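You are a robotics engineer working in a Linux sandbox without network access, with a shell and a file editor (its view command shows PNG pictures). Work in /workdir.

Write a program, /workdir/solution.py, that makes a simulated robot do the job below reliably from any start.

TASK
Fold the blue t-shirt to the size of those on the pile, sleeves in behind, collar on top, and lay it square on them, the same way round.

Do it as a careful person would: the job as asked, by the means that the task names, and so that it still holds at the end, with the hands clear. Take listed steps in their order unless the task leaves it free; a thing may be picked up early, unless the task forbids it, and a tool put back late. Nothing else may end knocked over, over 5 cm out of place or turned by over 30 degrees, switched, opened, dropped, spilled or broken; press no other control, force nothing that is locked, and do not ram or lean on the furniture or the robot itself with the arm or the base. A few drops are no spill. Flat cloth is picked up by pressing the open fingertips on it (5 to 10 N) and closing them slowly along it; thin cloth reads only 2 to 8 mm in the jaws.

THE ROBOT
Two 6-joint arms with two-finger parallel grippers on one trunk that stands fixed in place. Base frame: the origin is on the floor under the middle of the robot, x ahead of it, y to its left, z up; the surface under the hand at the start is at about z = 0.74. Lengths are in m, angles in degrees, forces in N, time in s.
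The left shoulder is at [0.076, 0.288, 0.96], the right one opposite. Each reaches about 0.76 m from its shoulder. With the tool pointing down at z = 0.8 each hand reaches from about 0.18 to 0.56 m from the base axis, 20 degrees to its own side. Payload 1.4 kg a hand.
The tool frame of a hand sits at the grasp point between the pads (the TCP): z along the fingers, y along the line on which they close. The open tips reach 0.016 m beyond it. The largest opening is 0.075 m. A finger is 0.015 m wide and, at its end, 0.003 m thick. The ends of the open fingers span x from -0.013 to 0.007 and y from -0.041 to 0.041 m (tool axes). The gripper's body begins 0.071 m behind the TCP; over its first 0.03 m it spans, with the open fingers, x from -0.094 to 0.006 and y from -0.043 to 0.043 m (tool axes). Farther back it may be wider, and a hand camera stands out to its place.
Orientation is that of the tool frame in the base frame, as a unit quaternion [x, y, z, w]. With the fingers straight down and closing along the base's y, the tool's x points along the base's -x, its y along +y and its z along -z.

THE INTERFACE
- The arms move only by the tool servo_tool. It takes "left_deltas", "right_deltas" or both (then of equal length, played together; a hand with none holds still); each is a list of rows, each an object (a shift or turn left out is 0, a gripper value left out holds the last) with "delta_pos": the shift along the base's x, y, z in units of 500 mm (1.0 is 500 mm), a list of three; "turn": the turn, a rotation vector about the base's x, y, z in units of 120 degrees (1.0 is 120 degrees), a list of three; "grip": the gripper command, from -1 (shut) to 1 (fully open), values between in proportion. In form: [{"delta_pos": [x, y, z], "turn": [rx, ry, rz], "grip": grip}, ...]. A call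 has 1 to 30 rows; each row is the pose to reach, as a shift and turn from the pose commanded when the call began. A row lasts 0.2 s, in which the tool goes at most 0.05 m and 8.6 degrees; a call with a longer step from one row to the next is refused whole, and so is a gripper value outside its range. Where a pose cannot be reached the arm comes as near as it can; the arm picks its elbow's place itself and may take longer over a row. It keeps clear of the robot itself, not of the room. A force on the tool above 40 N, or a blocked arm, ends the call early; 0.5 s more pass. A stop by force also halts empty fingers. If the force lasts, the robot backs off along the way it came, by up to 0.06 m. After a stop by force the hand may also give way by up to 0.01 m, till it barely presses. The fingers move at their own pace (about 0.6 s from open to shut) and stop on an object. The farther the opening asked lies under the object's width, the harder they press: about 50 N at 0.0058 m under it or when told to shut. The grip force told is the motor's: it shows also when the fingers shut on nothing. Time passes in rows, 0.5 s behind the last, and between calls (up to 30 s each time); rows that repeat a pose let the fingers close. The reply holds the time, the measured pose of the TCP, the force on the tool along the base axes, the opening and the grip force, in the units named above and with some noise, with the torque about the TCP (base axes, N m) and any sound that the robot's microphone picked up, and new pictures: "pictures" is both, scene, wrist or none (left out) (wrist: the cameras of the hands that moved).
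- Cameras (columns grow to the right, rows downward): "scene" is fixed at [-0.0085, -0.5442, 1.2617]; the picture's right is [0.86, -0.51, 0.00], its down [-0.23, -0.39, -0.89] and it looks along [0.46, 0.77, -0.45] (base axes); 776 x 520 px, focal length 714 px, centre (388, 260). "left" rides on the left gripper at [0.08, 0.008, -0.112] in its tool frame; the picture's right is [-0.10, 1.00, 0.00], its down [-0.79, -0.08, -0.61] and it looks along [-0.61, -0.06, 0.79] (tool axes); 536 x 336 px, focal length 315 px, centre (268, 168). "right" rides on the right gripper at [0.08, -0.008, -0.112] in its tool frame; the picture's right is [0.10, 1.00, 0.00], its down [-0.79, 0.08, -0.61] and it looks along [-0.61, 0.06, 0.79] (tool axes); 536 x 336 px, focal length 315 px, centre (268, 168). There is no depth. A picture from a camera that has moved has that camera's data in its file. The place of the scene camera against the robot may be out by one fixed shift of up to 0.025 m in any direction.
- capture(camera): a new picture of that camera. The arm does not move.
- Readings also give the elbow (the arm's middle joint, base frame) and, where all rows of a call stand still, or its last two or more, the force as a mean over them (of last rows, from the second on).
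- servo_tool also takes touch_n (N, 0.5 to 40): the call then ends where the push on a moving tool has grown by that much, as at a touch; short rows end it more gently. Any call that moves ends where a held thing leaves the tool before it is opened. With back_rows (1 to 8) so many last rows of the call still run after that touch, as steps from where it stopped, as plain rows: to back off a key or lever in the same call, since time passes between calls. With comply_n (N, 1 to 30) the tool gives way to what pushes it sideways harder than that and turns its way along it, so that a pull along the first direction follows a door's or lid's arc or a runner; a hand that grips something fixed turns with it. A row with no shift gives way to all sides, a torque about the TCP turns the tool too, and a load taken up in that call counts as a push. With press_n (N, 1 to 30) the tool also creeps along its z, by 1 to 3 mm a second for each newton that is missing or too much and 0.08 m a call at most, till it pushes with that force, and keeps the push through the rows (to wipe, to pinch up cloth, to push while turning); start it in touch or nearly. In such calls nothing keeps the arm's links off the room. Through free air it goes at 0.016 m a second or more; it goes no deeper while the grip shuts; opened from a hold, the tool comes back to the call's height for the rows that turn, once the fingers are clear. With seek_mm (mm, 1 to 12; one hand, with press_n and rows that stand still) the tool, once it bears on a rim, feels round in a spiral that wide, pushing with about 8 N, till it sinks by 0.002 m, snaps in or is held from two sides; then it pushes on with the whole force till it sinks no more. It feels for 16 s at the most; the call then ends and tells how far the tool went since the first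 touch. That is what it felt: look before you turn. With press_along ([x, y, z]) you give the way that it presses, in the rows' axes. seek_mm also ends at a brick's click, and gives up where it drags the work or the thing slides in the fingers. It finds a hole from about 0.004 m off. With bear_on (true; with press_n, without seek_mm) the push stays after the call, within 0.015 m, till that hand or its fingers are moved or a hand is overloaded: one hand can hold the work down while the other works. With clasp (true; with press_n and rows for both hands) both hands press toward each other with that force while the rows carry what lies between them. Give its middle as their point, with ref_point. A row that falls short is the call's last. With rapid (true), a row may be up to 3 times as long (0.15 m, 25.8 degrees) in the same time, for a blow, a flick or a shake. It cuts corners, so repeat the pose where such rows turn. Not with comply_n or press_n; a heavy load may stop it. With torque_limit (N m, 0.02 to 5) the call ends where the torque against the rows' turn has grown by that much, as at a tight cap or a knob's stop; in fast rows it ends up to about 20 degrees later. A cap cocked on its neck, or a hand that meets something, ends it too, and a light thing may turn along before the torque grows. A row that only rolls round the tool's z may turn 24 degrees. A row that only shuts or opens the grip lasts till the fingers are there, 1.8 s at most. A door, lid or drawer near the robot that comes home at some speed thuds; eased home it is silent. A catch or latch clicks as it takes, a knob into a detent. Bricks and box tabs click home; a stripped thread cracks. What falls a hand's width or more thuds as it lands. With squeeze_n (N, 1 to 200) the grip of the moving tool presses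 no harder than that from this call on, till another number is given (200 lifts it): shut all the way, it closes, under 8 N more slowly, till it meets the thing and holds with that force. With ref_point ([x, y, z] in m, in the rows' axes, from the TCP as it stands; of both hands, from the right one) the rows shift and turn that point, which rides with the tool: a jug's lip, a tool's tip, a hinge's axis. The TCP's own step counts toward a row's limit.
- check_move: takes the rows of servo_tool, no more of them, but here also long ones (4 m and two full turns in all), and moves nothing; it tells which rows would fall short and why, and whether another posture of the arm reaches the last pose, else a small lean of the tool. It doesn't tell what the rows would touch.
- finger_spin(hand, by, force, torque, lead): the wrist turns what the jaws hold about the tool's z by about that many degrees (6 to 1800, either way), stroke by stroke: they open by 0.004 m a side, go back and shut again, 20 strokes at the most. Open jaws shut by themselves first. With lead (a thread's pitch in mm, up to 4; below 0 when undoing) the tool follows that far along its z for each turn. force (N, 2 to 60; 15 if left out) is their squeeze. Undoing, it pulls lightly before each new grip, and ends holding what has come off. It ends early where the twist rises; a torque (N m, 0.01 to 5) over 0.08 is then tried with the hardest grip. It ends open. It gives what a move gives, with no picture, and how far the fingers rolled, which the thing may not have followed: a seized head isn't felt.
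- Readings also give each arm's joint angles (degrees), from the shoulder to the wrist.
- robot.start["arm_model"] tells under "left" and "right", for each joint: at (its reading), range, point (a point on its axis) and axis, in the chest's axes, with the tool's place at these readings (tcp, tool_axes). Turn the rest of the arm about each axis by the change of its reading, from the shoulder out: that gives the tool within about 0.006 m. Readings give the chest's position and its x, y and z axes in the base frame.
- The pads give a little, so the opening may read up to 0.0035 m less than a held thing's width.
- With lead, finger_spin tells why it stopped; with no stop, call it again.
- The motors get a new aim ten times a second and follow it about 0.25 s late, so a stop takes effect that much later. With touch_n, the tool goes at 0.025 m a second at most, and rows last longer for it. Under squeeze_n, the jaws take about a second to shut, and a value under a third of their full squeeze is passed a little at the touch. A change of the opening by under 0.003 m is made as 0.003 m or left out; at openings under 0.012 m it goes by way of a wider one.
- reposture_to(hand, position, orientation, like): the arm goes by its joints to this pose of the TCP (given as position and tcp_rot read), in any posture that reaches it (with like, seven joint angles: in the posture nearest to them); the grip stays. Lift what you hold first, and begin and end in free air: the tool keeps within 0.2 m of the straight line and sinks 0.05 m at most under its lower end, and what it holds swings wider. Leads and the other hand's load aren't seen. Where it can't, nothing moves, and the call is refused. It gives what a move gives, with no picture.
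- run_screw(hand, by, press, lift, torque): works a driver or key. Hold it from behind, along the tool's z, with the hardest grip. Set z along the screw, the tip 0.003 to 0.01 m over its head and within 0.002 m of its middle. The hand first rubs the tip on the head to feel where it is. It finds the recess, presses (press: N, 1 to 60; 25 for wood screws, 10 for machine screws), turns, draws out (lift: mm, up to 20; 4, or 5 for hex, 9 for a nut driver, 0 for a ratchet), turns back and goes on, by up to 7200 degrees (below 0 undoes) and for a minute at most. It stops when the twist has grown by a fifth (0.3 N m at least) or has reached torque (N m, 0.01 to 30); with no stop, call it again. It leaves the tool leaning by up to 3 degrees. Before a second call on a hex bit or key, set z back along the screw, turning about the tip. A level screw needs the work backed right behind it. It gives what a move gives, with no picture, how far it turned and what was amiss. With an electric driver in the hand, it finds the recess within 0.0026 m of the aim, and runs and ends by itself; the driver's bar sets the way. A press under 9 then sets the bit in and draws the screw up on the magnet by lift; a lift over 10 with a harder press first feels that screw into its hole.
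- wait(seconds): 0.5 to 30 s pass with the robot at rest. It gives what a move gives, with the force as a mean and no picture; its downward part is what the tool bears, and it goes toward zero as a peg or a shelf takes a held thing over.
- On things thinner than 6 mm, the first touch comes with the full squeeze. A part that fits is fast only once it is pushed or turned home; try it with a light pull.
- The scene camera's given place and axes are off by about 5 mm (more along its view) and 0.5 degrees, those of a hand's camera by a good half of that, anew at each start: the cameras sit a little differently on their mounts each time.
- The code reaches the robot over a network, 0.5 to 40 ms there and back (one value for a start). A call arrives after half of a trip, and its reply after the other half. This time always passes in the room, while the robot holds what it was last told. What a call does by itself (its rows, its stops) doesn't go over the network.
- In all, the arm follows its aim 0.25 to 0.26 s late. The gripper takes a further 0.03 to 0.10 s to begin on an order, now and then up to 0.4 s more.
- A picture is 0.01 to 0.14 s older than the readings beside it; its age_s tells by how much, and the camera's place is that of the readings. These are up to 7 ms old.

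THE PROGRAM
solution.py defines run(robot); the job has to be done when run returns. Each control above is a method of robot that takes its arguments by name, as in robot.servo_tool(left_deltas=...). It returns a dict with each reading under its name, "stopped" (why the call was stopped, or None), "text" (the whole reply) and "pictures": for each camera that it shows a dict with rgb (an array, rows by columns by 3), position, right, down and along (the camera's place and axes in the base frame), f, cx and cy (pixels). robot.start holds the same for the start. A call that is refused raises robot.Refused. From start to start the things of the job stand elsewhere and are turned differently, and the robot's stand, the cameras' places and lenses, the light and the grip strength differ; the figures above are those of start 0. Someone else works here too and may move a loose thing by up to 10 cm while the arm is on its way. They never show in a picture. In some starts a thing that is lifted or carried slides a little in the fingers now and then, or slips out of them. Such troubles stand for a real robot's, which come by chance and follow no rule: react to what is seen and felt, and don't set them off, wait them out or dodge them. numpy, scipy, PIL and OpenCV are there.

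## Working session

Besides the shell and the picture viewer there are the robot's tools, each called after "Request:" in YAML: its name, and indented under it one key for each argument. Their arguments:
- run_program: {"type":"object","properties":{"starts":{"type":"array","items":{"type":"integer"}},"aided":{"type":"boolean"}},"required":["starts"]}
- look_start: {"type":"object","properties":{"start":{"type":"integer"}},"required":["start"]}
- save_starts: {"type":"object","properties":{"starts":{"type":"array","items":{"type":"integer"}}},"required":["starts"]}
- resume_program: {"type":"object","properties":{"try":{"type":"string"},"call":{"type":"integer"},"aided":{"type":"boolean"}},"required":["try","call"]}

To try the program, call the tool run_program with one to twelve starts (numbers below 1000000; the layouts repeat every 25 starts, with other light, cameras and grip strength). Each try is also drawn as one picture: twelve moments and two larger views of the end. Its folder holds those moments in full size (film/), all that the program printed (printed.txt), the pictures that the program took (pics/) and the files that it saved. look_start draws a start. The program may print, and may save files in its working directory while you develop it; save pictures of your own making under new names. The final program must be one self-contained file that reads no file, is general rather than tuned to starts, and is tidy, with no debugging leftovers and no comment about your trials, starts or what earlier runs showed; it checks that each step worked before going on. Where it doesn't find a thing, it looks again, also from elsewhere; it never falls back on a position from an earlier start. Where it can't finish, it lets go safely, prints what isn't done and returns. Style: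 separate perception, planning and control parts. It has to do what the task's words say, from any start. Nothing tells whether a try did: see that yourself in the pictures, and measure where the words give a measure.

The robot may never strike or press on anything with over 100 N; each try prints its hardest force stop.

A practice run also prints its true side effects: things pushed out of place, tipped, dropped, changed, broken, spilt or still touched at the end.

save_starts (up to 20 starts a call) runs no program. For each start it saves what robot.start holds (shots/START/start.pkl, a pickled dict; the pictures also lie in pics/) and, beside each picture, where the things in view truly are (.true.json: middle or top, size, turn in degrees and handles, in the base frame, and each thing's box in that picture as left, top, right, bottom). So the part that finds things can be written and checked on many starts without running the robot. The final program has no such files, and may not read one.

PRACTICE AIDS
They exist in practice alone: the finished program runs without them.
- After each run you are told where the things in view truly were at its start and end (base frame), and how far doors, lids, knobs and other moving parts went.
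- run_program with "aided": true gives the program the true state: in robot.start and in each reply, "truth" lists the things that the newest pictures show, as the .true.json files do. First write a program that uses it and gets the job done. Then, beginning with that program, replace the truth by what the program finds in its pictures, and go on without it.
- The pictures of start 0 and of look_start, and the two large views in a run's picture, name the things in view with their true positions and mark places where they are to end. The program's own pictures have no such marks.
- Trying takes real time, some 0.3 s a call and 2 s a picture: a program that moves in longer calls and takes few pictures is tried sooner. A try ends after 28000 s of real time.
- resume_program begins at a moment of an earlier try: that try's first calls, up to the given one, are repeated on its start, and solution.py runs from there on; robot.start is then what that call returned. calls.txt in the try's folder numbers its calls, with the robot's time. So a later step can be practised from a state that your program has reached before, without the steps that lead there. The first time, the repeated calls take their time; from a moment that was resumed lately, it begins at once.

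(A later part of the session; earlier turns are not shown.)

```bash
cd /workdir; ls; ls dev; cat dev/lib0.py
```

```text
dev
pics
runs
shots
solution.py
start0
v
common.py
e1.py
e2.py
e3.py
e4.py
e5.py
kin.py
lib0.py
mont.py
r1.py
r2.py
r3.py
sum.sh
import time, os, sys, pickle
import numpy as np, cv2
from scipy.spatial.transform import Rotation as Rot, Slerp
DOWN=np.diag([-1.,1,-1])
def orient(yaw,pitch,roll=0):
    return Rot.from_euler('ZY',[yaw,-pitch],degrees=True).as_matrix()@DOWN@Rot.from_euler('z',-roll,degrees=True).as_matrix()
np.set_printoptions(suppress=True,linewidth=200)
def log(*a):
    with open('log.txt','a') as f: print(*a,file=f)
class Arm:
    def __init__(s,m,chest=(0,0,0.96)):
        keep=[0,1,3,4,5,6]
        s.at=np.radians(np.array(m['at'])[keep]); s.rng=np.radians(np.array(m['range'])[keep])
        s.pt=np.array(m['point'])[keep]+chest; s.ax=np.array(m['axis'])[keep]; s.ax/=np.linalg.norm(s.ax,axis=1)[:,None]
        s.tcp=np.array(m['tcp'])+chest; s.R0=Rot.from_matrix(np.array(m['tool_axes']).T).as_matrix()
    def fk(s,q,full=False):
        R=np.eye(3);t=np.zeros(3);P=[];A=[]
        for i in range(6):
            p=R@s.pt[i]+t;a=R@s.ax[i];P.append(p);A.append(a)
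            d=q[i]-s.at[i];K=np.array([[0,-a[2],a[1]],[a[2],0,-a[0]],[-a[1],a[0],0]])
            Ri=np.eye(3)+np.sin(d)*K+(1-np.cos(d))*K@K
            R=Ri@R;t=Ri@(t-p)+p
        if full: return R@s.tcp+t,R@s.R0,np.array(P),np.array(A)
        return R@s.tcp+t,R@s.R0
    def ik(s,p,R,q=None,it=60):
        q=s.at.copy() if q is None else q.copy()
        for k in range(it):
            pp,RR,P,A=s.fk(q,True)
            e=np.r_[p-pp,0.2*Rot.from_matrix(R@RR.T).as_rotvec()]
            if np.abs(e).max()<2e-4:break
            J=np.vstack([np.cross(A,pp-P).T,0.2*A.T])
            dq=J.T@np.linalg.solve(J@J.T+1e-4*np.eye(6),e)
            dq*=min(1,0.4/np.abs(dq).max())
            q=np.clip(q+dq,s.rng[:,0],s.rng[:,1])
        return q,np.linalg.norm(e)
up=np.array([0,0,1.]); HS=('left','right')
def G(w): return 2*w/0.075-1
def uv(a):
    a=np.radians(a); return np.array([np.cos(a),np.sin(a),0]),np.array([-np.sin(a),np.cos(a),0])
def tcp(p,Rm): return (np.array(p)-0.016*Rm[:,2],Rm)
def ori(yaw,pitch=0,lean=0):
    # lean>0: fingertips point toward -v
    return Rot.from_euler('ZXY',[yaw,-lean,-pitch],degrees=True).as_matrix()@DOWN
def dense(f,keys,step=0.03,astep=7):
    # f(params)-> {hand:(p,R)}; keys: list of parameter vectors
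    out={h:[] for h in f(keys[0])}
    for a,b in zip(keys[:-1],keys[1:]):
        a=np.array(a,float);b=np.array(b,float); A=f(a);B=f(b)
        n=max(1,*[int(np.ceil(max(np.linalg.norm(A[h][0]-B[h][0])/step,np.degrees(Rot.from_matrix(A[h][1]@B[h][1].T).magnitude())/astep))) for h in A])
        for i in range(1,n+1):
            for h,x in f(a+(b-a)*i/n).items(): out[h].append((x[0],x[1],None))
    return out
def ikcheck(arms,paths,tag=''):
    paths=ease(paths)
    for h,path in paths.items():
        q=None; E=[];M=[]
        for p,Rm,g in path:
            q,e=arms[h].ik(p,Rm,q if q is not None else np.radians(joints(h,p,Rm)[0]*[-1 if h=='left' else 1,1,1,1,1,1]*[1,1,1,1,1,0])); E.append(e); M.append(np.degrees(min((q-arms[h].rng[:,0]).min(),(arms[h].rng[:,1]-q).min())))
        print(tag,h,'n',len(E),'maxerr %.4f @%d'%(max(E),np.argmax(E)),'margin %.0f @%d'%(min(M),np.argmin(M)),'q',np.degrees(q).round(0),joints(h,p,Rm)[0].round(0))
def joints(h,p,Rm):
    base=np.array([0.06,0.3 if h=='left' else -0.3,0.96])
    W=p-0.0435*Rm[:,0]-0.1667*Rm[:,2]-base
    az=np.arctan2(W[1],W[0]); e=np.array([np.cos(az),np.sin(az),0]); n=np.array([-e[1],e[0],0])
    z=Rm[:,2]; phi=np.arctan2(z@e,z[2])%(2*np.pi); d=np.sin(phi)*e+np.cos(phi)*up
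    J=W-0.0738*d; r,zz=J@e-0.02,J[2]; D=np.hypot(r,zz); L1,L2=0.264,0.2523
    c=(D*D-L1*L1-L2*L2)/(2*L1*L2); b=np.arccos(np.clip(c,-1,1))
    q2=np.arctan2(r,zz)-np.arctan2(L2*np.sin(b),L1+L2*np.cos(b)); q3=b+np.radians(13.77)
    a5=np.cross(d,n); q6=np.arctan2(np.cross(a5,-Rm[:,0])@z,a5@-Rm[:,0])
    return np.degrees([az,q2,q3,phi-q2-q3,np.pi/2+np.arcsin(z@n),q6]),D,n
def easy(h,p,Rm):
    q,D,n=joints(h,p,Rm)
    return D<0.503 and q[3]<83 and q[2]<170
def ease(paths):
    out={}
    for h,path in paths.items():
        need=[];ns=[]
        for p,Rm,g in path:
            n=joints(h,p,Rm)[2]; tip=p+0.016*Rm[:,2]
            for t in range(0,61):
                R2=Rot.from_rotvec(-n*np.radians(t)).as_matrix()@Rm
                if easy(h,tip-0.016*R2[:,2],R2): break
            need.append(t); ns.append(n)
        need=np.array(need,float); i=np.arange(len(need))
        need=(need[None,:]-3*np.abs(i[:,None]-i[None,:])).max(1)
        o=[]
        for (p,Rm,g),t,n in zip(path,need,ns):
            R2=Rot.from_rotvec(-n*np.radians(t)).as_matrix()@Rm
            o.append((p+0.016*(Rm[:,2]-R2[:,2]),R2,g))
        out[h]=o
        if need.max()>0: log('ease',h,need.astype(int))
    return out
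class R:
    def __init__(s,robot):
        s.r=robot; s.last=robot.start; s.cmd={h:s.pose(h) for h in('left','right')}; s.t0=time.time(); s.n=0
    def pose(s,h):
        return np.array(s.last[h+'_position']),Rot.from_quat(s.last[h+'_tcp_rot']).as_matrix()
    def show(s,tag,hs=('left','right')):
        L=s.last
        log('[%s] t=%.1f wall=%.0f stopped=%s'%(tag,L['time_s'],time.time()-s.t0,L['stopped']))
        for h in hs:
            p,Rm=s.pose(h)
            log('    ',h[0],p.round(3),'err',((p-s.cmd[h][0])*1000).round(0),Rot.from_matrix(Rm@s.cmd[h][1].T).as_rotvec(degrees=True).round(1),'F',L.get(h+'_mean force',L[h+'_wrist_force']),'gap',L[h+'_finger_gap'],L[h+'_grasp_force'])
        for l in L['text'].split('\n'):
            if not l.startswith(('left_','right_','chest','time_s','left joints allow','right joints allow','pictures')): log('     >>',l)
    def rows(s,paths,tag='',**kw):
        a={}
        for h,path in paths.items():
            p0,R0=s.cmd[h]; rows=[]
            for p,Rm,g in path:
                row={'delta_pos':[float(x) for x in (p-p0)/0.5],'turn':[float(x) for x in Rot.from_matrix(Rm@R0.T).as_rotvec(degrees=True)/120]}
                if g is not None: row['grip']=float(g)
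                rows.append(row)
            a[h+'_deltas']=rows
        s.last=s.r.servo_tool(**a,**kw)
        for h,path in paths.items(): s.cmd[h]=(path[-1][0].copy(),path[-1][1].copy())
        s.show(tag,list(paths))
        s.short='out of reach' in s.last['text']
        if s.short or s.last['stopped']: s.sync(*paths)
        return s.last
    def go(s,tg,step=0.04,astep=8,grip=None,hold=0,tag='',**kw):
        # tg: hand -> list of (p,R) waypoints
        tg={h:(w if isinstance(w,list) else [w]) for h,w in tg.items()}
        paths={h:[] for h in tg}; cur={h:s.cmd[h] for h in tg}
        for k in range(len(next(iter(tg.values())))):
            n=1
            for h in tg:
                p,Rm=tg[h][k]; p=np.array(p,float)
                n=max(n,int(np.ceil(np.linalg.norm(p-cur[h][0])/step)),int(np.ceil(np.degrees(Rot.from_matrix(Rm@cur[h][1].T).magnitude())/astep)))
            for h in tg:
                p,Rm=tg[h][k]; p=np.array(p,float); p0,R0=cur[h]; rv=Rot.from_matrix(Rm@R0.T).as_rotvec()
                for i in range(1,n+1): paths[h].append((p0+(p-p0)*i/n,Rot.from_rotvec(rv*i/n).as_matrix()@R0,grip))
                cur[h]=(p,Rm)
        for h in tg: paths[h]+= [paths[h][-1]]*hold
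        N=len(next(iter(paths.values())))
        for i in range(0,N,30):
            k2=dict(kw)
            if i+30<N: k2.pop('pictures',None)
            s.rows({h:paths[h][i:i+30] for h in paths},tag,**k2)
            if s.last['stopped'] or s.short: break
        return s.last
    def sync(s,*hs):
        for h in hs: s.cmd[h]=s.pose(h)
    def truth(s):
        for o in s.last.get('truth') or []:
            if 'blue' in o['name']: log('   TRUTH',o['own_corners'],o['neck'],o['top_z'],o['lies_open']); return o
    def check(s,tg):
        a={}
        for h,path in tg.items():
            p0,R0=s.cmd[h]
            a[h+'_deltas']=[{'delta_pos':[float(x) for x in (np.array(p)-p0)/0.5],'turn':[float(x) for x in Rot.from_matrix(Rm@R0.T).as_rotvec(degrees=True)/120]} for p,Rm in path]
        try:
            o=s.r.check_move(**a); log('CHECK',o['text']); return o
        except s.r.Refused as e: log('CHECK refused',e)
    def play(s,paths,tag='',hold=0,**kw):
        paths=s.fill(ease(paths))
        paths={h:p+[p[-1]]*hold for h,p in paths.items()}
        N=len(next(iter(paths.values())))
        for i in range(0,N,30):
            k2=dict(kw)
            if i+30<N: k2.pop('pictures',None)
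            s.rows({h:paths[h][i:i+30] for h in paths},tag,**k2)
            if s.last['stopped'] or s.short: return False
        return True
    def press(s,hands,force,tries=3):
        for k in range(tries):
            F={h:s.last.get(h+'_mean force',s.last[h+'_wrist_force'])[2] for h in hands}
            if all(F[h]>force-1 for h in hands): break
            tg={}
            for h in hands:
                p,Rm=s.cmd[h]; gap=s.pose(h)[0][2]-p[2]
                kk=np.clip(F[h]/max(gap,0.004),200,700)
                tg[h]=(p-up*np.clip((force-F[h])/kk,0,0.018),Rm)
            s.go(tg,step=0.01,hold=3,tag='press+')
    def fill(s,paths):
        out={h:[] for h in paths}; cur={h:s.cmd[h] for h in paths}
        for k in range(len(next(iter(paths.values())))):
            n=max(int(np.ceil(max(np.linalg.norm(paths[h][k][0]-cur[h][0])/0.048,np.degrees(Rot.from_matrix(paths[h][k][1]@cur[h][1].T).magnitude())/8.4,1))) for h in paths)
            for h in paths:
                p,Rm,g=paths[h][k]; p0,R0=cur[h]; rv=Rot.from_matrix(Rm@R0.T).as_rotvec()
                for i in range(1,n+1): out[h].append((p0+(p-p0)*i/n,Rot.from_rotvec(rv*i/n).as_matrix()@R0,g))
                cur[h]=(p,Rm)
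        return out
```

```bash
cd /workdir; cat dev/e5.py; cat dev/common.py; cat dev/mont.py; cat dev/sum.sh; cat dev/r3.py
```

```text
def ridge(k):
    x,y,yaw,h,pl,pr,lean,half=k
    u,v=uv(yaw); C=np.array([x,y,0.74+h])
    return {'left':tcp(C+half*u,ori(yaw,pl,lean)),'right':tcp(C-half*u,ori(yaw,pr,lean))}
def plan(C,yaw,pl,pr,hf,A,F):
    x,y=C[:2]; u,v=uv(A)
    K=lambda d,*rest:[*(F-d*v)[:2],A,*rest,hf]
    k0=[x,y,yaw,0.06,pl,pr,0,0.18]
    k1=[0.41,0.12,min(55,A),0.2,pl,15,15,hf]
    k2=K(0.02,0.355,20,25,35)
    k2b=K(0.02,0.335,20,25,33)
    k3=K(0.175,0.19,20,10,20)
    k4=K(0.085,0.1,pl*0.7,pr,20)
    k5=K(-0.005,0.018,pl*0.7,pr,18)
    return k0,k1,k2,k2b,k3,k4,k5
def one(k):
    x,y,h,yaw,pitch,lean=k
    return {'right':tcp((x,y,0.74+h),ori(yaw,pitch,lean))}
def cross(k):
    x,y,yaw,h,pl,pr,lean,half=k
    u,v=uv(yaw); C=np.array([x,y,0.74+h])
    return {'left':tcp(C+half*v,ori(yaw-90,pl,-lean)),'right':tcp(C-half*v,ori(yaw+90,pr,lean))}
B=32; E=np.array([0.51,0.03,0])
def plan2(M,A,half):
    u,v=uv(B)
    return [[*M[:2],A,0.06,40,30,0,half],[*M[:2],A,0.2,40,30,15,half+0.002],[*E[:2],B,0.245,40,35,25,half+0.002],[*E[:2],B,0.225,40,35,25,half+0.002],[*(E-0.215*u)[:2],B,0.028,40,30,20,half+0.002]]
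def plan3(K,P,lean,style):
    y0=B-90
    if style=='hang':
        return [[*K[:2],0.05,y0,0,-lean],[K[0]+0.06,K[1]+0.03,0.22,y0,0,-25],[K[0]+0.07,K[1]-0.03,0.30,y0-5,0,-30],[P[0]+0.11,P[1],0.30,-90,0,-30],[P[0]+0.11,P[1],0.265,-90,0,-30],[P[0]-0.10,P[1],0.07,-90,0,-lean]]
    return [[*K[:2],0.05,y0,0,-lean],[K[0]+0.05,K[1]+0.02,0.2,y0,0,-25],[K[0]+0.09,K[1]-0.03,0.25,y0-5,0,-30],[P[0]+0.19,P[1],0.25,-90,0,-40],[P[0]+0.12,P[1],0.16,-90,0,-40],[P[0]+0.0,P[1],0.12,-90,0,-35],[P[0]-0.10,P[1],0.07,-90,0,-lean]]
def pinch(r,hands,opening,force):
    r.press(hands,force)
    n=8
    r.rows({h:[(r.cmd[h][0]+up*0.0003*(i%2),r.cmd[h][1],G(opening*(1-(i+1)/n))) for i in range(n)] for h in hands},'close',pictures='wrist')
VAR={53:(0.075,8,0.062,8,'hang'),78:(0.06,8,0.062,8,'drag'),128:(0.045,8,0.062,8,'hang'),153:(0.06,11,0.07,8,'hang'),178:(0.06,8,0.07,8,'drag'),3:(0.075,8,0.07,8,'drag'),203:(0.06,8,0.062,15,'hang'),228:(0.06,11,0.062,15,'drag')}
def run(robot):
    st=int(os.getcwd().split('start')[-1].split('_')[0])
    op2,f2,half,lean,style=VAR[st]; log('VAR',VAR[st])
    opening,force,pl,hf=0.045,7,35,0.181
    A,F=(48,np.array([0.365,0.09,0]))
    r=R(robot)
    o=r.truth()
    c=np.array(o['own_corners'])
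    mid=(c[0]+c[1])/2; u=np.array(o['neck'])-mid; mid[2]=0.74
    yaw=np.degrees(np.arctan2(u[1],u[0])); u,v=uv(yaw)
    w=0.088; pr=5
    C=mid+0.21*u+w*v
    at=lambda h:ridge([C[0],C[1],yaw,h,pl,pr,0,0.18])
    r.go({'left':at(0.15)['left']},grip=G(opening),tag='above')
    r.go(at(0.03),grip=G(opening),hold=1,tag='above')
    r.go(at(-0.014),step=0.015,hold=3,tag='press')
    pinch(r,HS,opening,force)
    r.go(at(0.06),step=0.02,grip=-1,tag='lift')
    k0,k1,k2,k2b,k3,k4,k5=plan(C,yaw,pl,pr,hf,A,F)
    if not r.play(dense(ridge,[k0,k1,k2]),hold=4,tag='hang'): return
    if not r.play(dense(ridge,[k2,k2b,k3,k4,k5],0.025),hold=1,tag='down'): return
    r.rows({h:[(*r.cmd[h],G(0.02))] for h in HS},'open')
    u,v=uv(A)
    k6=list(k5); k6[0]+=0.015*v[0];k6[1]+=0.015*v[1];k6[3]+=0.05; k7=list(k6); k7[3]+=0.1
    r.play(dense(ridge,[k5,k6,k7]),tag='away')
    r.go({'left':((0.25,0.25,1.0),orient(-20,10)),'right':((0.25,-0.15,1.0),orient(20,10))},grip=G(op2),hold=1,pictures='both'); o=r.truth()
    M=np.array(o['neck'])-(0.434-0.218)*u; M-=v*((M-F)@v+0.088); log('M',M)
    k=plan2(M,A,half)
    at=lambda h:cross([*k[0][:3],h,*k[0][4:]])
    a=cross([*k[0][:3],0.12,*k[0][4:7],0.11])
    r.go(a,tag='above');r.go(at(0.04),hold=1,tag='above'); r.go(at(-0.008),step=0.015,hold=3,tag='press')
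    if r.short: return
    pinch(r,HS,op2,f2)
    r.go(at(0.06),step=0.02,grip=-1,tag='lift',pictures='both')
    if not r.play(dense(cross,k[:3],0.025),hold=3,tag='half',pictures='both'): return
    r.truth()
    if not r.play(dense(cross,k[2:],0.02),hold=1,tag='down',pictures='both'): return
    r.rows({h:[(*r.cmd[h],G(0.03))] for h in HS},'open')
    k6=list(k[-1]);k6[0]-=0.01;k6[3]+=0.08;k6[7]+=0.04
    r.play(dense(cross,[k[-1],k6]),tag='away')
    r.go({'left':((0.25,0.2,1.0),orient(-30,10)),'right':((0.25,-0.15,1.0),orient(30,10))},grip=1,hold=1,tag='packet',pictures='both'); o=r.truth()
    u,v=uv(B); K=E-0.215*u; K=K+u*((np.array(o['neck'])-K)@u-0.222)+u*0.028
    P=np.array([0.377,-0.335]); k=plan3(K,P,lean,style)
    at=lambda h:one([*k[0][:2],h,*k[0][3:]])
    r.go(at(0.06),hold=1,tag='above'); r.go(at(-0.008),step=0.015,hold=3,tag='press',pictures='wrist')
    pinch(r,['right'],0.075,9)
    r.go(at(0.05),step=0.02,grip=-1,tag='lift',pictures='both')
    if not r.play(dense(one,k[:4],0.025),hold=3,tag='carry',pictures='both'): return
    r.truth()
    if not r.play(dense(one,k[3:],0.02),hold=1,tag='down',pictures='both'): return
    r.rows({'right':[(*r.cmd['right'],G(0.03))]},'open')
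    k6=list(k[-1]);k6[0]-=0.03;k6[2]+=0.06
    r.play(dense(one,[k[-1],k6]),tag='away')
    r.go({'right':((0.2,-0.335,1.02),orient(0,10))},grip=1,hold=1,pictures='both'); r.truth()
if __name__=='__main__':
    s0=pickle.load(open('/workdir/shots/3/start.pkl','rb')); arms={h:Arm(s0['arm_model'][h]) for h in HS}
    u,v=uv(24.6); C=np.array([0.302,0.008,0])+0.215*u+0.088*v
    A,F=(48,np.array([0.365,0.09,0]))
    k=plan(C,24.6,35,5,0.183,A,F)
    ikcheck(arms,dense(ridge,k[:3])); ikcheck(arms,dense(ridge,k[2:]))
    M=F-0.088*uv(A)[1]
    ikcheck(arms,dense(cross,plan2(M,A,0.062)),'two')
    for s in('hang','drag'): ikcheck(arms,dense(one,plan3(E-0.19*uv(B)[0],[0.377,-0.335],8,s)),'one')
import json,pickle,numpy as np,cv2
def load(i):
    s=pickle.load(open(f'/workdir/shots/{i}/start.pkl','rb'))
    t=json.load(open(f'/workdir/shots/{i}/pics/000_scene.true.json'))['things']
    return s,{o['name']:o for o in t}
def project(p,P):
    d=np.asarray(P,float)-np.asarray(p['position'])
    z=d@np.asarray(p['along'])
    return np.stack([p['cx']+p['f']*(d@np.asarray(p['right']))/z,p['cy']+p['f']*(d@np.asarray(p['down']))/z],-1),z
def shirt_pose(o):
    c=np.array(o['centre'][:2]); n=np.array(o['neck'][:2]); d=n-c
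    return c,np.arctan2(d[1],d[0])
def rect(p,origin,ang,ur,vr,res,z=0.742):
    u=np.arange(ur[1],ur[0],-res); v=np.arange(vr[1],vr[0],-res)
    U,V=np.meshgrid(u,v,indexing='ij')
    X=origin[0]+U*np.cos(ang)-V*np.sin(ang); Y=origin[1]+U*np.sin(ang)+V*np.cos(ang)
    px,zz=project(p,np.stack([X,Y,np.full_like(X,z)],-1))
    px[zz<0.01]=-10
    return cv2.remap(np.ascontiguousarray(p['rgb']),px[...,0].astype('f4')-0.5,px[...,1].astype('f4')-0.5,cv2.INTER_LINEAR)
def loadpic(path):
    p=json.load(open(path[:-4]+'.json')); p['rgb']=cv2.imread(path)[...,::-1].copy(); return p
def grid(im,ur,vr,res,step=0.05):
    im=im.copy(); ov=im.copy()
    for u in np.arange(np.ceil(ur[0]/step)*step,ur[1],step): cv2.line(ov,(0,int((ur[1]-u)/res)),(5000,int((ur[1]-u)/res)),(255,255,255),1)
    for v in np.arange(np.ceil(vr[0]/step)*step,vr[1],step): cv2.line(ov,(int((vr[1]-v)/res),0),(int((vr[1]-v)/res),5000),(255,255,255),1)
    return cv2.addWeighted(im,0.7,ov,0.3,0)
def tile(ims,cols):
    ims=list(ims)+[ims[0]*0]*(-len(ims)%cols)
    return np.vstack([np.hstack(ims[k:k+cols]) for k in range(0,len(ims),cols)])
import sys,glob,os
from PIL import Image,ImageDraw
out=sys.argv[1]; cols=int(sys.argv[2]); w=int(sys.argv[3]); fs=sys.argv[4:]
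ims=[]
fs=[f for f in fs if os.path.exists(f) or print("missing",f)]
for f in fs:
    im=Image.open(f).convert('RGB')
    if f.endswith('left.png') or f.endswith('right.png'): im=im.rotate(180)
    im=im.resize((w,int(im.height*w/im.width)),Image.LANCZOS)
    ImageDraw.Draw(im).text((3,3),os.path.basename(f) if len(set(os.path.dirname(g) for g in fs))==1 else f[-32:],fill=(255,255,0)); ims.append(im)
h=max(i.height for i in ims); rows=(len(ims)+cols-1)//cols
W=Image.new('RGB',(cols*w,rows*h))
for k,im in enumerate(ims): W.paste(im,((k%cols)*w,(k//cols)*h))
W.save(out)
# usage: sum.sh pattern dirs...
p=$1; shift
for d in "$@"; do echo == $d; grep -v TRUTH $d/log.txt | awk -v p="$p" '/^\[/{t=$1" "$2} /^VAR/{print} /^     [lr] /{if(t~p) print t,$0} />>/{print t,$0}' | cut -c1-190; done
from common import *
import glob
ims=[]
for s in (3,53,78,103,128,153,178):
    f=sorted(glob.glob(f'/workdir/runs/008_start{s}/pics/*_scene.png'))[-1]
    ur,vr=(-0.28,0.28),(-0.14,0.14)
    ims.append(grid(rect(loadpic(f),(0.40,0.06),np.radians(72),ur,vr,0.0012,0.75),ur,vr,0.0012))
cv2.imwrite('/workdir/v/r1.png',tile(ims,7)[...,::-1])
```

Request:
run_program:
  starts: [3,53,78,128,153,178,203,228]
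  aided: true

```text
start 3: the program ran to its end; ended at 97 s after 33 calls; force stops 0; side effects: none; picture: runs/010_start3/film.png
truly, at the start (base frame, m): blue t-shirt middle [0.513, 0.104, 0.742], its own corners (two of the hem, then the upper outer ends) [[0.233, 0.159, 0.742], [0.371, -0.144, 0.742], [0.722, -0.078, 0.743], [0.512, 0.381, 0.743]], the middle of its top edge [0.697, 0.188, 0.742], 100% lying open; folded pink t-shirt middle [0.377, -0.335, 0.771], turned -89.0 degrees; folded cream t-shirt middle [0.387, -0.331, 0.75], turned -91.0 degrees
truly, at the end (base frame, m): blue t-shirt middle [0.369, -0.32, 0.793], its own corners (two of the hem, then the upper outer ends) [[0.485, -0.261, 0.781], [0.414, -0.366, 0.788], [0.419, -0.328, 0.793], [0.457, -0.203, 0.743]], the middle of its top edge [0.464, -0.358, 0.79], 30% lying open; folded pink t-shirt middle [0.377, -0.335, 0.771], turned -89.0 degrees; folded cream t-shirt middle [0.387, -0.331, 0.75], turned -91.0 degrees

start 53: the program ran to its end; ended at 107 s after 33 calls; force stops 0; side effects: none; picture: runs/010_start53/film.png
truly, at the start (base frame, m): blue t-shirt middle [0.513, 0.104, 0.742], its own corners (two of the hem, then the upper outer ends) [[0.233, 0.159, 0.742], [0.371, -0.144, 0.742], [0.722, -0.078, 0.743], [0.512, 0.381, 0.743]], the middle of its top edge [0.697, 0.188, 0.742], 100% lying open; folded pink t-shirt middle [0.377, -0.335, 0.771], turned -89.0 degrees; folded cream t-shirt middle [0.387, -0.331, 0.75], turned -91.0 degrees; red oak leaf middle [0.332, 0.52, 0.753], turned -90.0 degrees; leaf rest middle [0.375, 0.52, 0.746], turned -90.0 degrees; green salal leaf middle [0.247, 0.52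, 0.753], turned -90.0 degrees; yellow beech leaf middle [0.417, 0.52, 0.753], turned -90.0 degrees; press lid middle [0.502, 0.52, 0.758], turned -90.0 degrees
truly, at the end (base frame, m): blue t-shirt middle [0.367, -0.341, 0.801], its own corners (two of the hem, then the upper outer ends) [[0.45, -0.337, 0.792], [0.423, -0.396, 0.79], [0.404, -0.349, 0.795], [0.438, -0.279, 0.783]], the middle of its top edge [0.46, -0.363, 0.783], 28% lying open; folded pink t-shirt middle [0.377, -0.335, 0.771], turned -89.0 degrees; folded cream t-shirt middle [0.387, -0.331, 0.75], turned -91.0 degrees; green salal leaf middle [0.247, 0.52, 0.753], turned -90.0 degrees; red oak leaf middle [0.332, 0.52, 0.753], turned -90.0 degrees; leaf rest middle [0.375, 0.52, 0.746], turned -90.0 degrees

start 78: the program ran to its end; ended at 48 s after 20 calls; force stops 0; side effects: tee is still touched; picture: runs/010_start78/film.png
truly, at the start (base frame, m): blue t-shirt middle [0.513, 0.104, 0.742], its own corners (two of the hem, then the upper outer ends) [[0.233, 0.159, 0.742], [0.371, -0.144, 0.742], [0.722, -0.078, 0.743], [0.512, 0.381, 0.743]], the middle of its top edge [0.697, 0.188, 0.742], 100% lying open; folded pink t-shirt middle [0.377, -0.335, 0.771], turned -89.0 degrees; folded cream t-shirt middle [0.387, -0.33, 0.75], turned -91.0 degrees; green salal leaf middle [0.247, 0.52, 0.753], turned -90.0 degrees; leaf rest middle [0.374, 0.52, 0.746], turned -90.0 degrees; yellow beech leaf middle [0.417, 0.52, 0.753], turned -90.0 degrees; press lid middle [0.502, 0.52, 0.758], turned -90.0 degrees
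truly, at the end (base frame, m): blue t-shirt middle [0.396, 0.029, 0.852], its own corners (two of the hem, then the upper outer ends) [[0.346, 0.056, 0.777], [0.452, -0.057, 0.742], [0.397, 0.016, 0.77], [0.404, 0.032, 0.788]], the middle of its top edge [0.403, 0.078, 0.742], 15% lying open; folded pink t-shirt middle [0.377, -0.335, 0.771], turned -89.0 degrees; folded cream t-shirt middle [0.387, -0.33, 0.75], turned -91.0 degrees

start 128: the program ran to its end; ended at 91 s after 34 calls; force stops 0; side effects: none; picture: runs/010_start128/film.png
truly, at the start (base frame, m): blue t-shirt middle [0.513, 0.104, 0.742], its own corners (two of the hem, then the upper outer ends) [[0.233, 0.159, 0.742], [0.371, -0.144, 0.742], [0.722, -0.078, 0.743], [0.512, 0.381, 0.743]], the middle of its top edge [0.697, 0.188, 0.742], 100% lying open; folded pink t-shirt middle [0.377, -0.335, 0.771], turned -89.0 degrees; folded cream t-shirt middle [0.387, -0.331, 0.75], turned -91.0 degrees; red oak leaf middle [0.332, 0.52, 0.753], turned -90.0 degrees; green salal leaf middle [0.247, 0.52, 0.753], turned -90.0 degrees; leaf rest middle [0.375, 0.52, 0.746], turned -90.0 degrees; yellow beech leaf middle [0.417, 0.52, 0.753], turned -90.0 degrees; press lid middle [0.502, 0.52, 0.758], turned -90.0 degrees
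truly, at the end (base frame, m): blue t-shirt middle [0.359, -0.345, 0.798], its own corners (two of the hem, then the upper outer ends) [[0.463, -0.314, 0.783], [0.405, -0.36, 0.794], [0.408, -0.36, 0.795], [0.424, -0.268, 0.782]], the middle of its top edge [0.452, -0.362, 0.789], 30% lying open; folded pink t-shirt middle [0.377, -0.335, 0.771], turned -89.0 degrees; folded cream t-shirt middle [0.387, -0.331, 0.75], turned -91.0 degrees; green salal leaf middle [0.247, 0.52, 0.753], turned -90.0 degrees; red oak leaf middle [0.332, 0.52, 0.753], turned -90.0 degrees; leaf rest middle [0.375, 0.52, 0.746], turned -90.0 degrees

start 153: the program ran to its end; ended at 102 s after 33 calls; force stops 0; side effects: none; picture: runs/010_start153/film.png
truly, at the start (base frame, m): blue t-shirt middle [0.513, 0.104, 0.742], its own corners (two of the hem, then the upper outer ends) [[0.233, 0.159, 0.742], [0.371, -0.144, 0.742], [0.722, -0.078, 0.743], [0.512, 0.381, 0.743]], the middle of its top edge [0.697, 0.188, 0.742], 100% lying open; folded pink t-shirt middle [0.377, -0.335, 0.771], turned -89.0 degrees; folded cream t-shirt middle [0.387, -0.331, 0.75], turned -91.0 degrees; red oak leaf middle [0.332, 0.52, 0.753], turned -90.0 degrees; leaf rest middle [0.375, 0.52, 0.746], turned -90.0 degrees; green salal leaf middle [0.247, 0.52, 0.753], turned -90.0 degrees; press lid middle [0.502, 0.52, 0.758], turned -90.0 degrees
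truly, at the end (base frame, m): blue t-shirt middle [0.368, -0.327, 0.799], its own corners (two of the hem, then the upper outer ends) [[0.478, -0.258, 0.793], [0.364, -0.415, 0.789], [0.409, -0.366, 0.783], [0.459, -0.265, 0.783]], the middle of its top edge [0.475, -0.342, 0.783], 29% lying open; folded pink t-shirt middle [0.377, -0.335, 0.771], turned -89.0 degrees; folded cream t-shirt middle [0.387, -0.331, 0.75], turned -91.0 degrees; green salal leaf middle [0.247, 0.52, 0.753], turned -90.0 degrees; red oak leaf middle [0.332, 0.52, 0.753], turned -90.0 degrees; leaf rest middle [0.375, 0.52, 0.746], turned -90.0 degrees

start 178: the program ran to its end; ended at 58 s after 20 calls; force stops 0; side effects: tee is still touched; picture: runs/010_start178/film.png
truly, at the start (base frame, m): blue t-shirt middle [0.513, 0.104, 0.742], its own corners (two of the hem, then the upper outer ends) [[0.233, 0.159, 0.742], [0.371, -0.144, 0.742], [0.722, -0.078, 0.743], [0.512, 0.381, 0.743]], the middle of its top edge [0.697, 0.188, 0.742], 100% lying open; folded pink t-shirt middle [0.377, -0.335, 0.771], turned -89.0 degrees; folded cream t-shirt middle [0.387, -0.33, 0.75], turned -91.0 degrees; red oak leaf middle [0.332, 0.52, 0.753], turned -90.0 degrees; leaf rest middle [0.374, 0.52, 0.746], turned -90.0 degrees; yellow beech leaf middle [0.417, 0.52, 0.753], turned -90.0 degrees; green salal leaf middle [0.247, 0.52, 0.753], turned -90.0 degrees; press lid middle [0.502, 0.52, 0.758], turned -90.0 degrees
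truly, at the end (base frame, m): blue t-shirt middle [0.402, 0.032, 0.796], its own corners (two of the hem, then the upper outer ends) [[0.309, -0.002, 0.741], [0.382, -0.114, 0.742], [0.382, 0.055, 0.741], [0.438, 0.037, 0.748]], the middle of its top edge [0.485, 0.127, 0.742], 33% lying open; folded pink t-shirt middle [0.377, -0.335, 0.771], turned -89.0 degrees; folded cream t-shirt middle [0.387, -0.33, 0.75], turned -91.0 degrees

start 203: the program ran to its end; ended at 95 s after 33 calls; force stops 0; side effects: none; picture: runs/010_start203/film.png
truly, at the start (base frame, m): blue t-shirt middle [0.513, 0.104, 0.742], its own corners (two of the hem, then the upper outer ends) [[0.233, 0.159, 0.742], [0.371, -0.144, 0.742], [0.722, -0.078, 0.743], [0.512, 0.381, 0.743]], the middle of its top edge [0.697, 0.188, 0.742], 100% lying open; folded pink t-shirt middle [0.377, -0.335, 0.771], turned -89.0 degrees; leaf rest middle [0.375, 0.52, 0.746], turned -90.0 degrees; yellow beech leaf middle [0.417, 0.52, 0.753], turned -90.0 degrees; folded cream t-shirt middle [0.387, -0.331, 0.75], turned -91.0 degrees; press lid middle [0.502, 0.52, 0.758], turned -90.0 degrees
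truly, at the end (base frame, m): blue t-shirt middle [0.369, -0.323, 0.798], its own corners (two of the hem, then the upper outer ends) [[0.484, -0.269, 0.796], [0.413, -0.366, 0.783], [0.407, -0.408, 0.783], [0.436, -0.255, 0.783]], the middle of its top edge [0.463, -0.313, 0.784], 29% lying open; folded pink t-shirt middle [0.377, -0.335, 0.771], turned -89.0 degrees; folded cream t-shirt middle [0.387, -0.331, 0.75], turned -91.0 degrees

start 228: the program ran to its end; ended at 88 s after 34 calls; force stops 0; side effects: none; picture: runs/010_start228/film.png
truly, at the start (base frame, m): blue t-shirt middle [0.513, 0.104, 0.742], its own corners (two of the hem, then the upper outer ends) [[0.233, 0.159, 0.742], [0.371, -0.144, 0.742], [0.722, -0.078, 0.743], [0.512, 0.381, 0.743]], the middle of its top edge [0.697, 0.188, 0.742], 100% lying open; red oak leaf middle [0.332, 0.52, 0.753], turned -90.0 degrees; yellow beech leaf middle [0.417, 0.52, 0.753], turned -90.0 degrees; leaf rest middle [0.374, 0.52, 0.746], turned -90.0 degrees; press lid middle [0.502, 0.52, 0.758], turned -90.0 degrees; green salal leaf middle [0.247, 0.52, 0.753], turned -90.0 degrees; folded pink t-shirt middle [0.377, -0.335, 0.771], turned -89.0 degrees; folded cream t-shirt middle [0.387, -0.33, 0.75], turned -91.0 degrees
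truly, at the end (base frame, m): blue t-shirt middle [0.367, -0.343, 0.799], its own corners (two of the hem, then the upper outer ends) [[0.48, -0.29, 0.795], [0.407, -0.407, 0.783], [0.446, -0.395, 0.785], [0.508, -0.292, 0.766]], the middle of its top edge [0.466, -0.33, 0.783], 28% lying open; folded pink t-shirt middle [0.377, -0.335, 0.771], turned -89.0 degrees; folded cream t-shirt middle [0.387, -0.33, 0.75], turned -91.0 degrees; green salal leaf middle [0.247, 0.52, 0.753], turned -90.0 degrees; red oak leaf middle [0.332, 0.52, 0.753], turned -90.0 degrees
```

```bash
cd /workdir; ls runs/010_start53/pics | grep png | tr '\n' ' '; sh dev/sum.sh 'close|lift|half|down|carry' runs/010_start53 runs/010_start78 runs/010_start178 | head -120; python3 dev/mont.py v/a.png 4 490 $(ls runs/010_start53/pics/*scene.png)
```

```text
000_left.png 000_right.png 000_scene.png 006_left.png 006_right.png 014_left.png 014_right.png 014_scene.png 022_left.png 022_right.png 024_left.png 024_right.png 024_scene.png 025_left.png 025_right.png 025_scene.png 026_left.png 026_right.png 026_scene.png 029_left.png 029_right.png 029_scene.png 031_right.png 033_right.png 034_right.png 034_scene.png 035_right.png 035_scene.png 036_right.png 036_scene.png 039_right.png 039_scene.png == runs/010_start53
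VAR (0.075, 8, 0.062, 8, 'hang')
[close] t=10.5      l [0.627 0.244 0.745] err [16. -1. 23.] [ 0.3 -3.7  0.1] F [-2.8, -0.1, 5.2] gap 0.0025 50.1
[close] t=10.5      r [0.295 0.106 0.76 ] err [ 3.  6. 19.] [ 1.5 -0.4  0. ] F [2.2, 2.6, 5.7] gap 0.0029 50.2
[lift] t=12.0      l [0.61  0.246 0.807] err [-2.  0. -6.] [ 0.1  0.5 -0.2] F [5.8, -1.3, -1.1] gap 0.0025 48.9
[lift] t=12.0      r [0.292 0.098 0.811] err [ 0. -1. -5.] [ 0.   0.3 -0. ] F [4.7, 6.5, -1.1] gap 0.0029 50.0
[down] t=20.9      l [0.474 0.223 0.773] err [-0. -3.  1.] [-0.3  0.2 -0.1] F [-1.5, -0.2, 0.0] gap 0.0025 49.7
[down] t=20.9      r [ 0.237 -0.039  0.774] err [ 2. -0.  1.] [-0.1 -0.7 -0.3] F [0.0, -1.5, 0.4] gap 0.0029 49.8
[above] t=29.6      >> right hand out of reach, approached as far as the arm can: row 13 (row 13: joint 4 at its end (1 is at the shoulder); short by 0.004 m and 2.0 degrees)
[close] t=68.7      l [0.389 0.056 0.743] err [ 19. -16.  18.] [-3.8 -4.6 -0.5] F [0.3, 0.5, 0.5] gap 0.0133 0.6
[close] t=68.7      r [ 0.479 -0.018  0.763] err [ 3.  4. 27.] [ 2.3 -0.4 -0.1] F [-3.9, -2.0, 1.5] gap 0.0087 1.6
[close] t=68.7      >> stopped in row 7 (left hand): the held thing left the tool; the commanded pose is now the measured one
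[lift] t=70.1      l [0.371 0.075 0.81 ] err [ 1.  2. -2.] [ 0.5 -0.4  0.2] F [-2.4, 0.1, -1.3] gap 0.0067 39.1
[lift] t=70.1      r [ 0.489 -0.011  0.798] err [ 13.  11. -16.] [ 2.8 -3.6 -0.1] F [1.1, 1.1, -1.1] gap 0.0046 49.6
[lift] t=70.1      >> right hand out of reach, approached as far as the arm can: row 4 (row 4: joint 4 at its end (1 is at the shoulder); short by 0.007 m and 1.0 degrees)
[half] t=73.5      l [0.46  0.09  0.993] err [-6. -0. -3.] [0.1 1.2 0.6] F [-3.38, 1.29, -2.37] gap 0.0066 38.8
[half] t=73.5      r [ 0.525 -0.046  0.997] err [-18. -11.   0.] [-2.5  4.8  1.3] F [2.89, 1.36, 0.85] gap 0.0046 50.1
[down] t=77.7      l [ 0.282 -0.021  0.779] err [-2.  2. -0.] [0.7 1.  0.3] F [-0.2, 1.7, 1.3] gap 0.0066 38.8
[down] t=77.7      r [ 0.348 -0.158  0.786] err [-14. -10.   5.] [-1.7  4.   0.8] F [1.1, 0.4, -0.7] gap 0.0046 50.4
[close] t=91.3      r [ 0.299 -0.103  0.76 ] err [-10.  -7.  12.] [ 3.2 -4.3 -1.8] F [-0.3, -0.8, 4.1] gap 0.0048 37.4
[lift] t=92.5      r [ 0.294 -0.107  0.81 ] err [-16. -12.   4.] [ 2.1 -3.3 -2. ] F [1.1, 0.4, -2.6] gap 0.0048 37.7
[carry] t=98.0      r [ 0.462 -0.345  1.055] err [-17. -10.   1.] [ 0.4 -3.2 -1.4] F [-3.24, 1.55, -2.85] gap 0.0046 36.6
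[down] t=102.2      r [ 0.266 -0.348  0.834] err [ -9. -13.   8.] [-0.4 -5.  -1.7] F [0.9, 0.7, 0.8] gap 0.0046 36.3
== runs/010_start78
VAR (0.06, 8, 0.062, 8, 'drag')
[close] t=10.1      l [0.623 0.244 0.745] err [11. -1. 16.] [ 0.2 -2.6  0. ] F [-0.6, 1.2, 3.5] gap 0.0024 50.2
[close] t=10.1      r [0.293 0.105 0.76 ] err [ 2.  6. 18.] [ 1.3 -0.1 -0.1] F [0.5, -0.3, 6.4] gap 0.0027 49.9
[lift] t=11.6      l [0.611 0.246 0.807] err [-1. -0. -6.] [ 0.3  0.5 -0.1] F [-2.9, 1.4, -1.5] gap 0.0024 49.9
[lift] t=11.6      r [0.291 0.098 0.81 ] err [-1. -1. -6.] [-0.2  0.6 -0.1] F [-4.3, -6.8, 0.6] gap 0.0027 50.2
[down] t=20.4      l [0.475 0.223 0.774] err [ 1. -3.  3.] [-0.4 -0.2 -0.5] F [2.6, -1.7, -0.3] gap 0.0024 49.9
[down] t=20.4      r [ 0.238 -0.042  0.776] err [ 3. -3.  3.] [-0.  -0.4 -0.2] F [-0.4, -1.1, 1.3] gap 0.0027 50.3
[above] t=29.1      >> right hand out of reach, approached as far as the arm can: row 13 (row 13: joint 4 at its end (1 is at the shoulder); short by 0.006 m and 2.0 degrees)
[close] t=44.5      l [0.388 0.06  0.74 ] err [ 18. -13.  17.] [-3.  -4.3 -0.7] F [-1.7, 0.8, 3.6] gap 0.009 16.4
[close] t=44.5      r [ 0.478 -0.019  0.759] err [ 1.  3. 31.] [ 1.7 -0.2  0. ] F [1.1, 0.5, 7.3] gap 0.0081 6.7
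[lift] t=46.0      l [0.37  0.072 0.81 ] err [-0. -1. -2.] [ 0.1 -0.1 -0.8] F [-0.1, 0.8, -2.3] gap 0.0087 16.3
[lift] t=46.0      r [ 0.485 -0.016  0.793] err [  9.   6. -21.] [ 1.7 -2.6 -0.2] F [-4.4, -2.1, -3.2] gap 0.0045 44.8
[lift] t=46.0      >> right hand out of reach, approached as far as the arm can: row 5 (row 5: joint 4 at its end (1 is at the shoulder); short by 0.018 m and 0.0 degrees)
[half] t=47.8      l [0.363 0.072 0.949] err [-103.  -18.  -47.] [-6.5  8.8 16.3] F [-1.9, 3.5, -4.0] gap 0.0087 15.4
[half] t=47.8      r [ 0.461 -0.034  0.939] err [-82.   1. -58.] [-14.6  10.5  13.9] F [-1.7, 0.3, -1.7] gap 0.0045 44.5
[half] t=47.8      >> right hand out of reach, approached as far as the arm can: row 6 (row 6: joint 4 at its end (1 is at the shoulder); short by 0.014 m and 1.0 degrees)
== runs/010_start178
VAR (0.06, 8, 0.07, 8, 'drag')
[close] t=25.1      l [0.627 0.244 0.745] err [16. -2. 21.] [ 0.1 -3.7  0. ] F [-1.8, 0.1, 4.7] gap 0.0025 49.9
[close] t=25.1      r [0.295 0.106 0.76 ] err [ 4.  7. 19.] [ 1.7 -0.6  0. ] F [1.4, 1.2, 5.3] gap 0.003 50.3
[lift] t=26.7      l [0.61  0.246 0.808] err [-2.  0. -6.] [ 0.1  0.7 -0. ] F [-0.8, 0.8, -2.1] gap 0.0025 49.6
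[lift] t=26.7      r [0.291 0.098 0.811] err [-1. -1. -5.] [-0.3  0.2  0.1] F [-0.6, -2.2, -1.4] gap 0.0029 50.1
[down] t=35.6      l [0.475 0.225 0.772] err [ 0. -1.  0.] [-0.5 -0.1 -0.1] F [2.1, -0.7, 1.4] gap 0.0025 49.8
[down] t=35.6      r [ 0.237 -0.037  0.776] err [2. 2. 2.] [ 0.3 -0.6 -0.3] F [-1.2, -5.1, 2.1] gap 0.0029 49.9
[above] t=44.5      >> right hand out of reach, approached as far as the arm can: row 13 (row 13: joint 4 at its end (1 is at the shoulder); short by 0.005 m and 2.0 degrees)
[above] t=45.6      >> right hand out of reach, approached as far as the arm can: row 3 (row 3: joint 4 at its end (1 is at the shoulder); short by 0.012 m and 2.0 degrees)
[close] t=55.7      l [0.381 0.065 0.741] err [ 17. -13.  17.] [-2.5 -3.3 -0.5] F [-0.7, 0.3, 4.3] gap 0.0079 45.0
[close] t=55.7      r [ 0.493 -0.021  0.757] err [11.  7. 31.] [ 2.4 -1.8 -0.5] F [7.6, 1.4, 5.8] gap 0.0016 50.0
[lift] t=56.9      l [0.366 0.075 0.776] err [  1.  -3. -37.] [ 0.4  0.2 -0.3] F [2.6, -0.7, -3.6] gap 0.0078 45.1
[lift] t=56.9      r [ 0.486 -0.025  0.759] err [  4.   3. -55.] [ 1.4 -0.9  0.1] F [-5.9, -1.9, -1.7] gap 0.0016 49.9
[lift] t=56.9      >> right hand out of reach, approached as far as the arm can: row 3 (row 3: joint 4 at its end (1 is at the shoulder); short by 0.018 m and 0.0 degrees)
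[half] t=58.3      l [0.361 0.077 0.882] err [-101.  -20. -114.] [-11.5  14.2  16. ] F [0.2, -0.2, -2.6] gap 0.0079 45.2
[half] t=58.3      r [ 0.471 -0.033  0.874] err [ -76.    9. -123.] [-18.9  14.6  14.1] F [7.2, 4.1, -0.3] gap 0.0016 49.7
[half] t=58.3      >> right hand out of reach, approached as far as the arm can: row 4 (row 4: joint 4 at its end (1 is at the shoulder); short by 0.011 m and 1.0 degrees)
```

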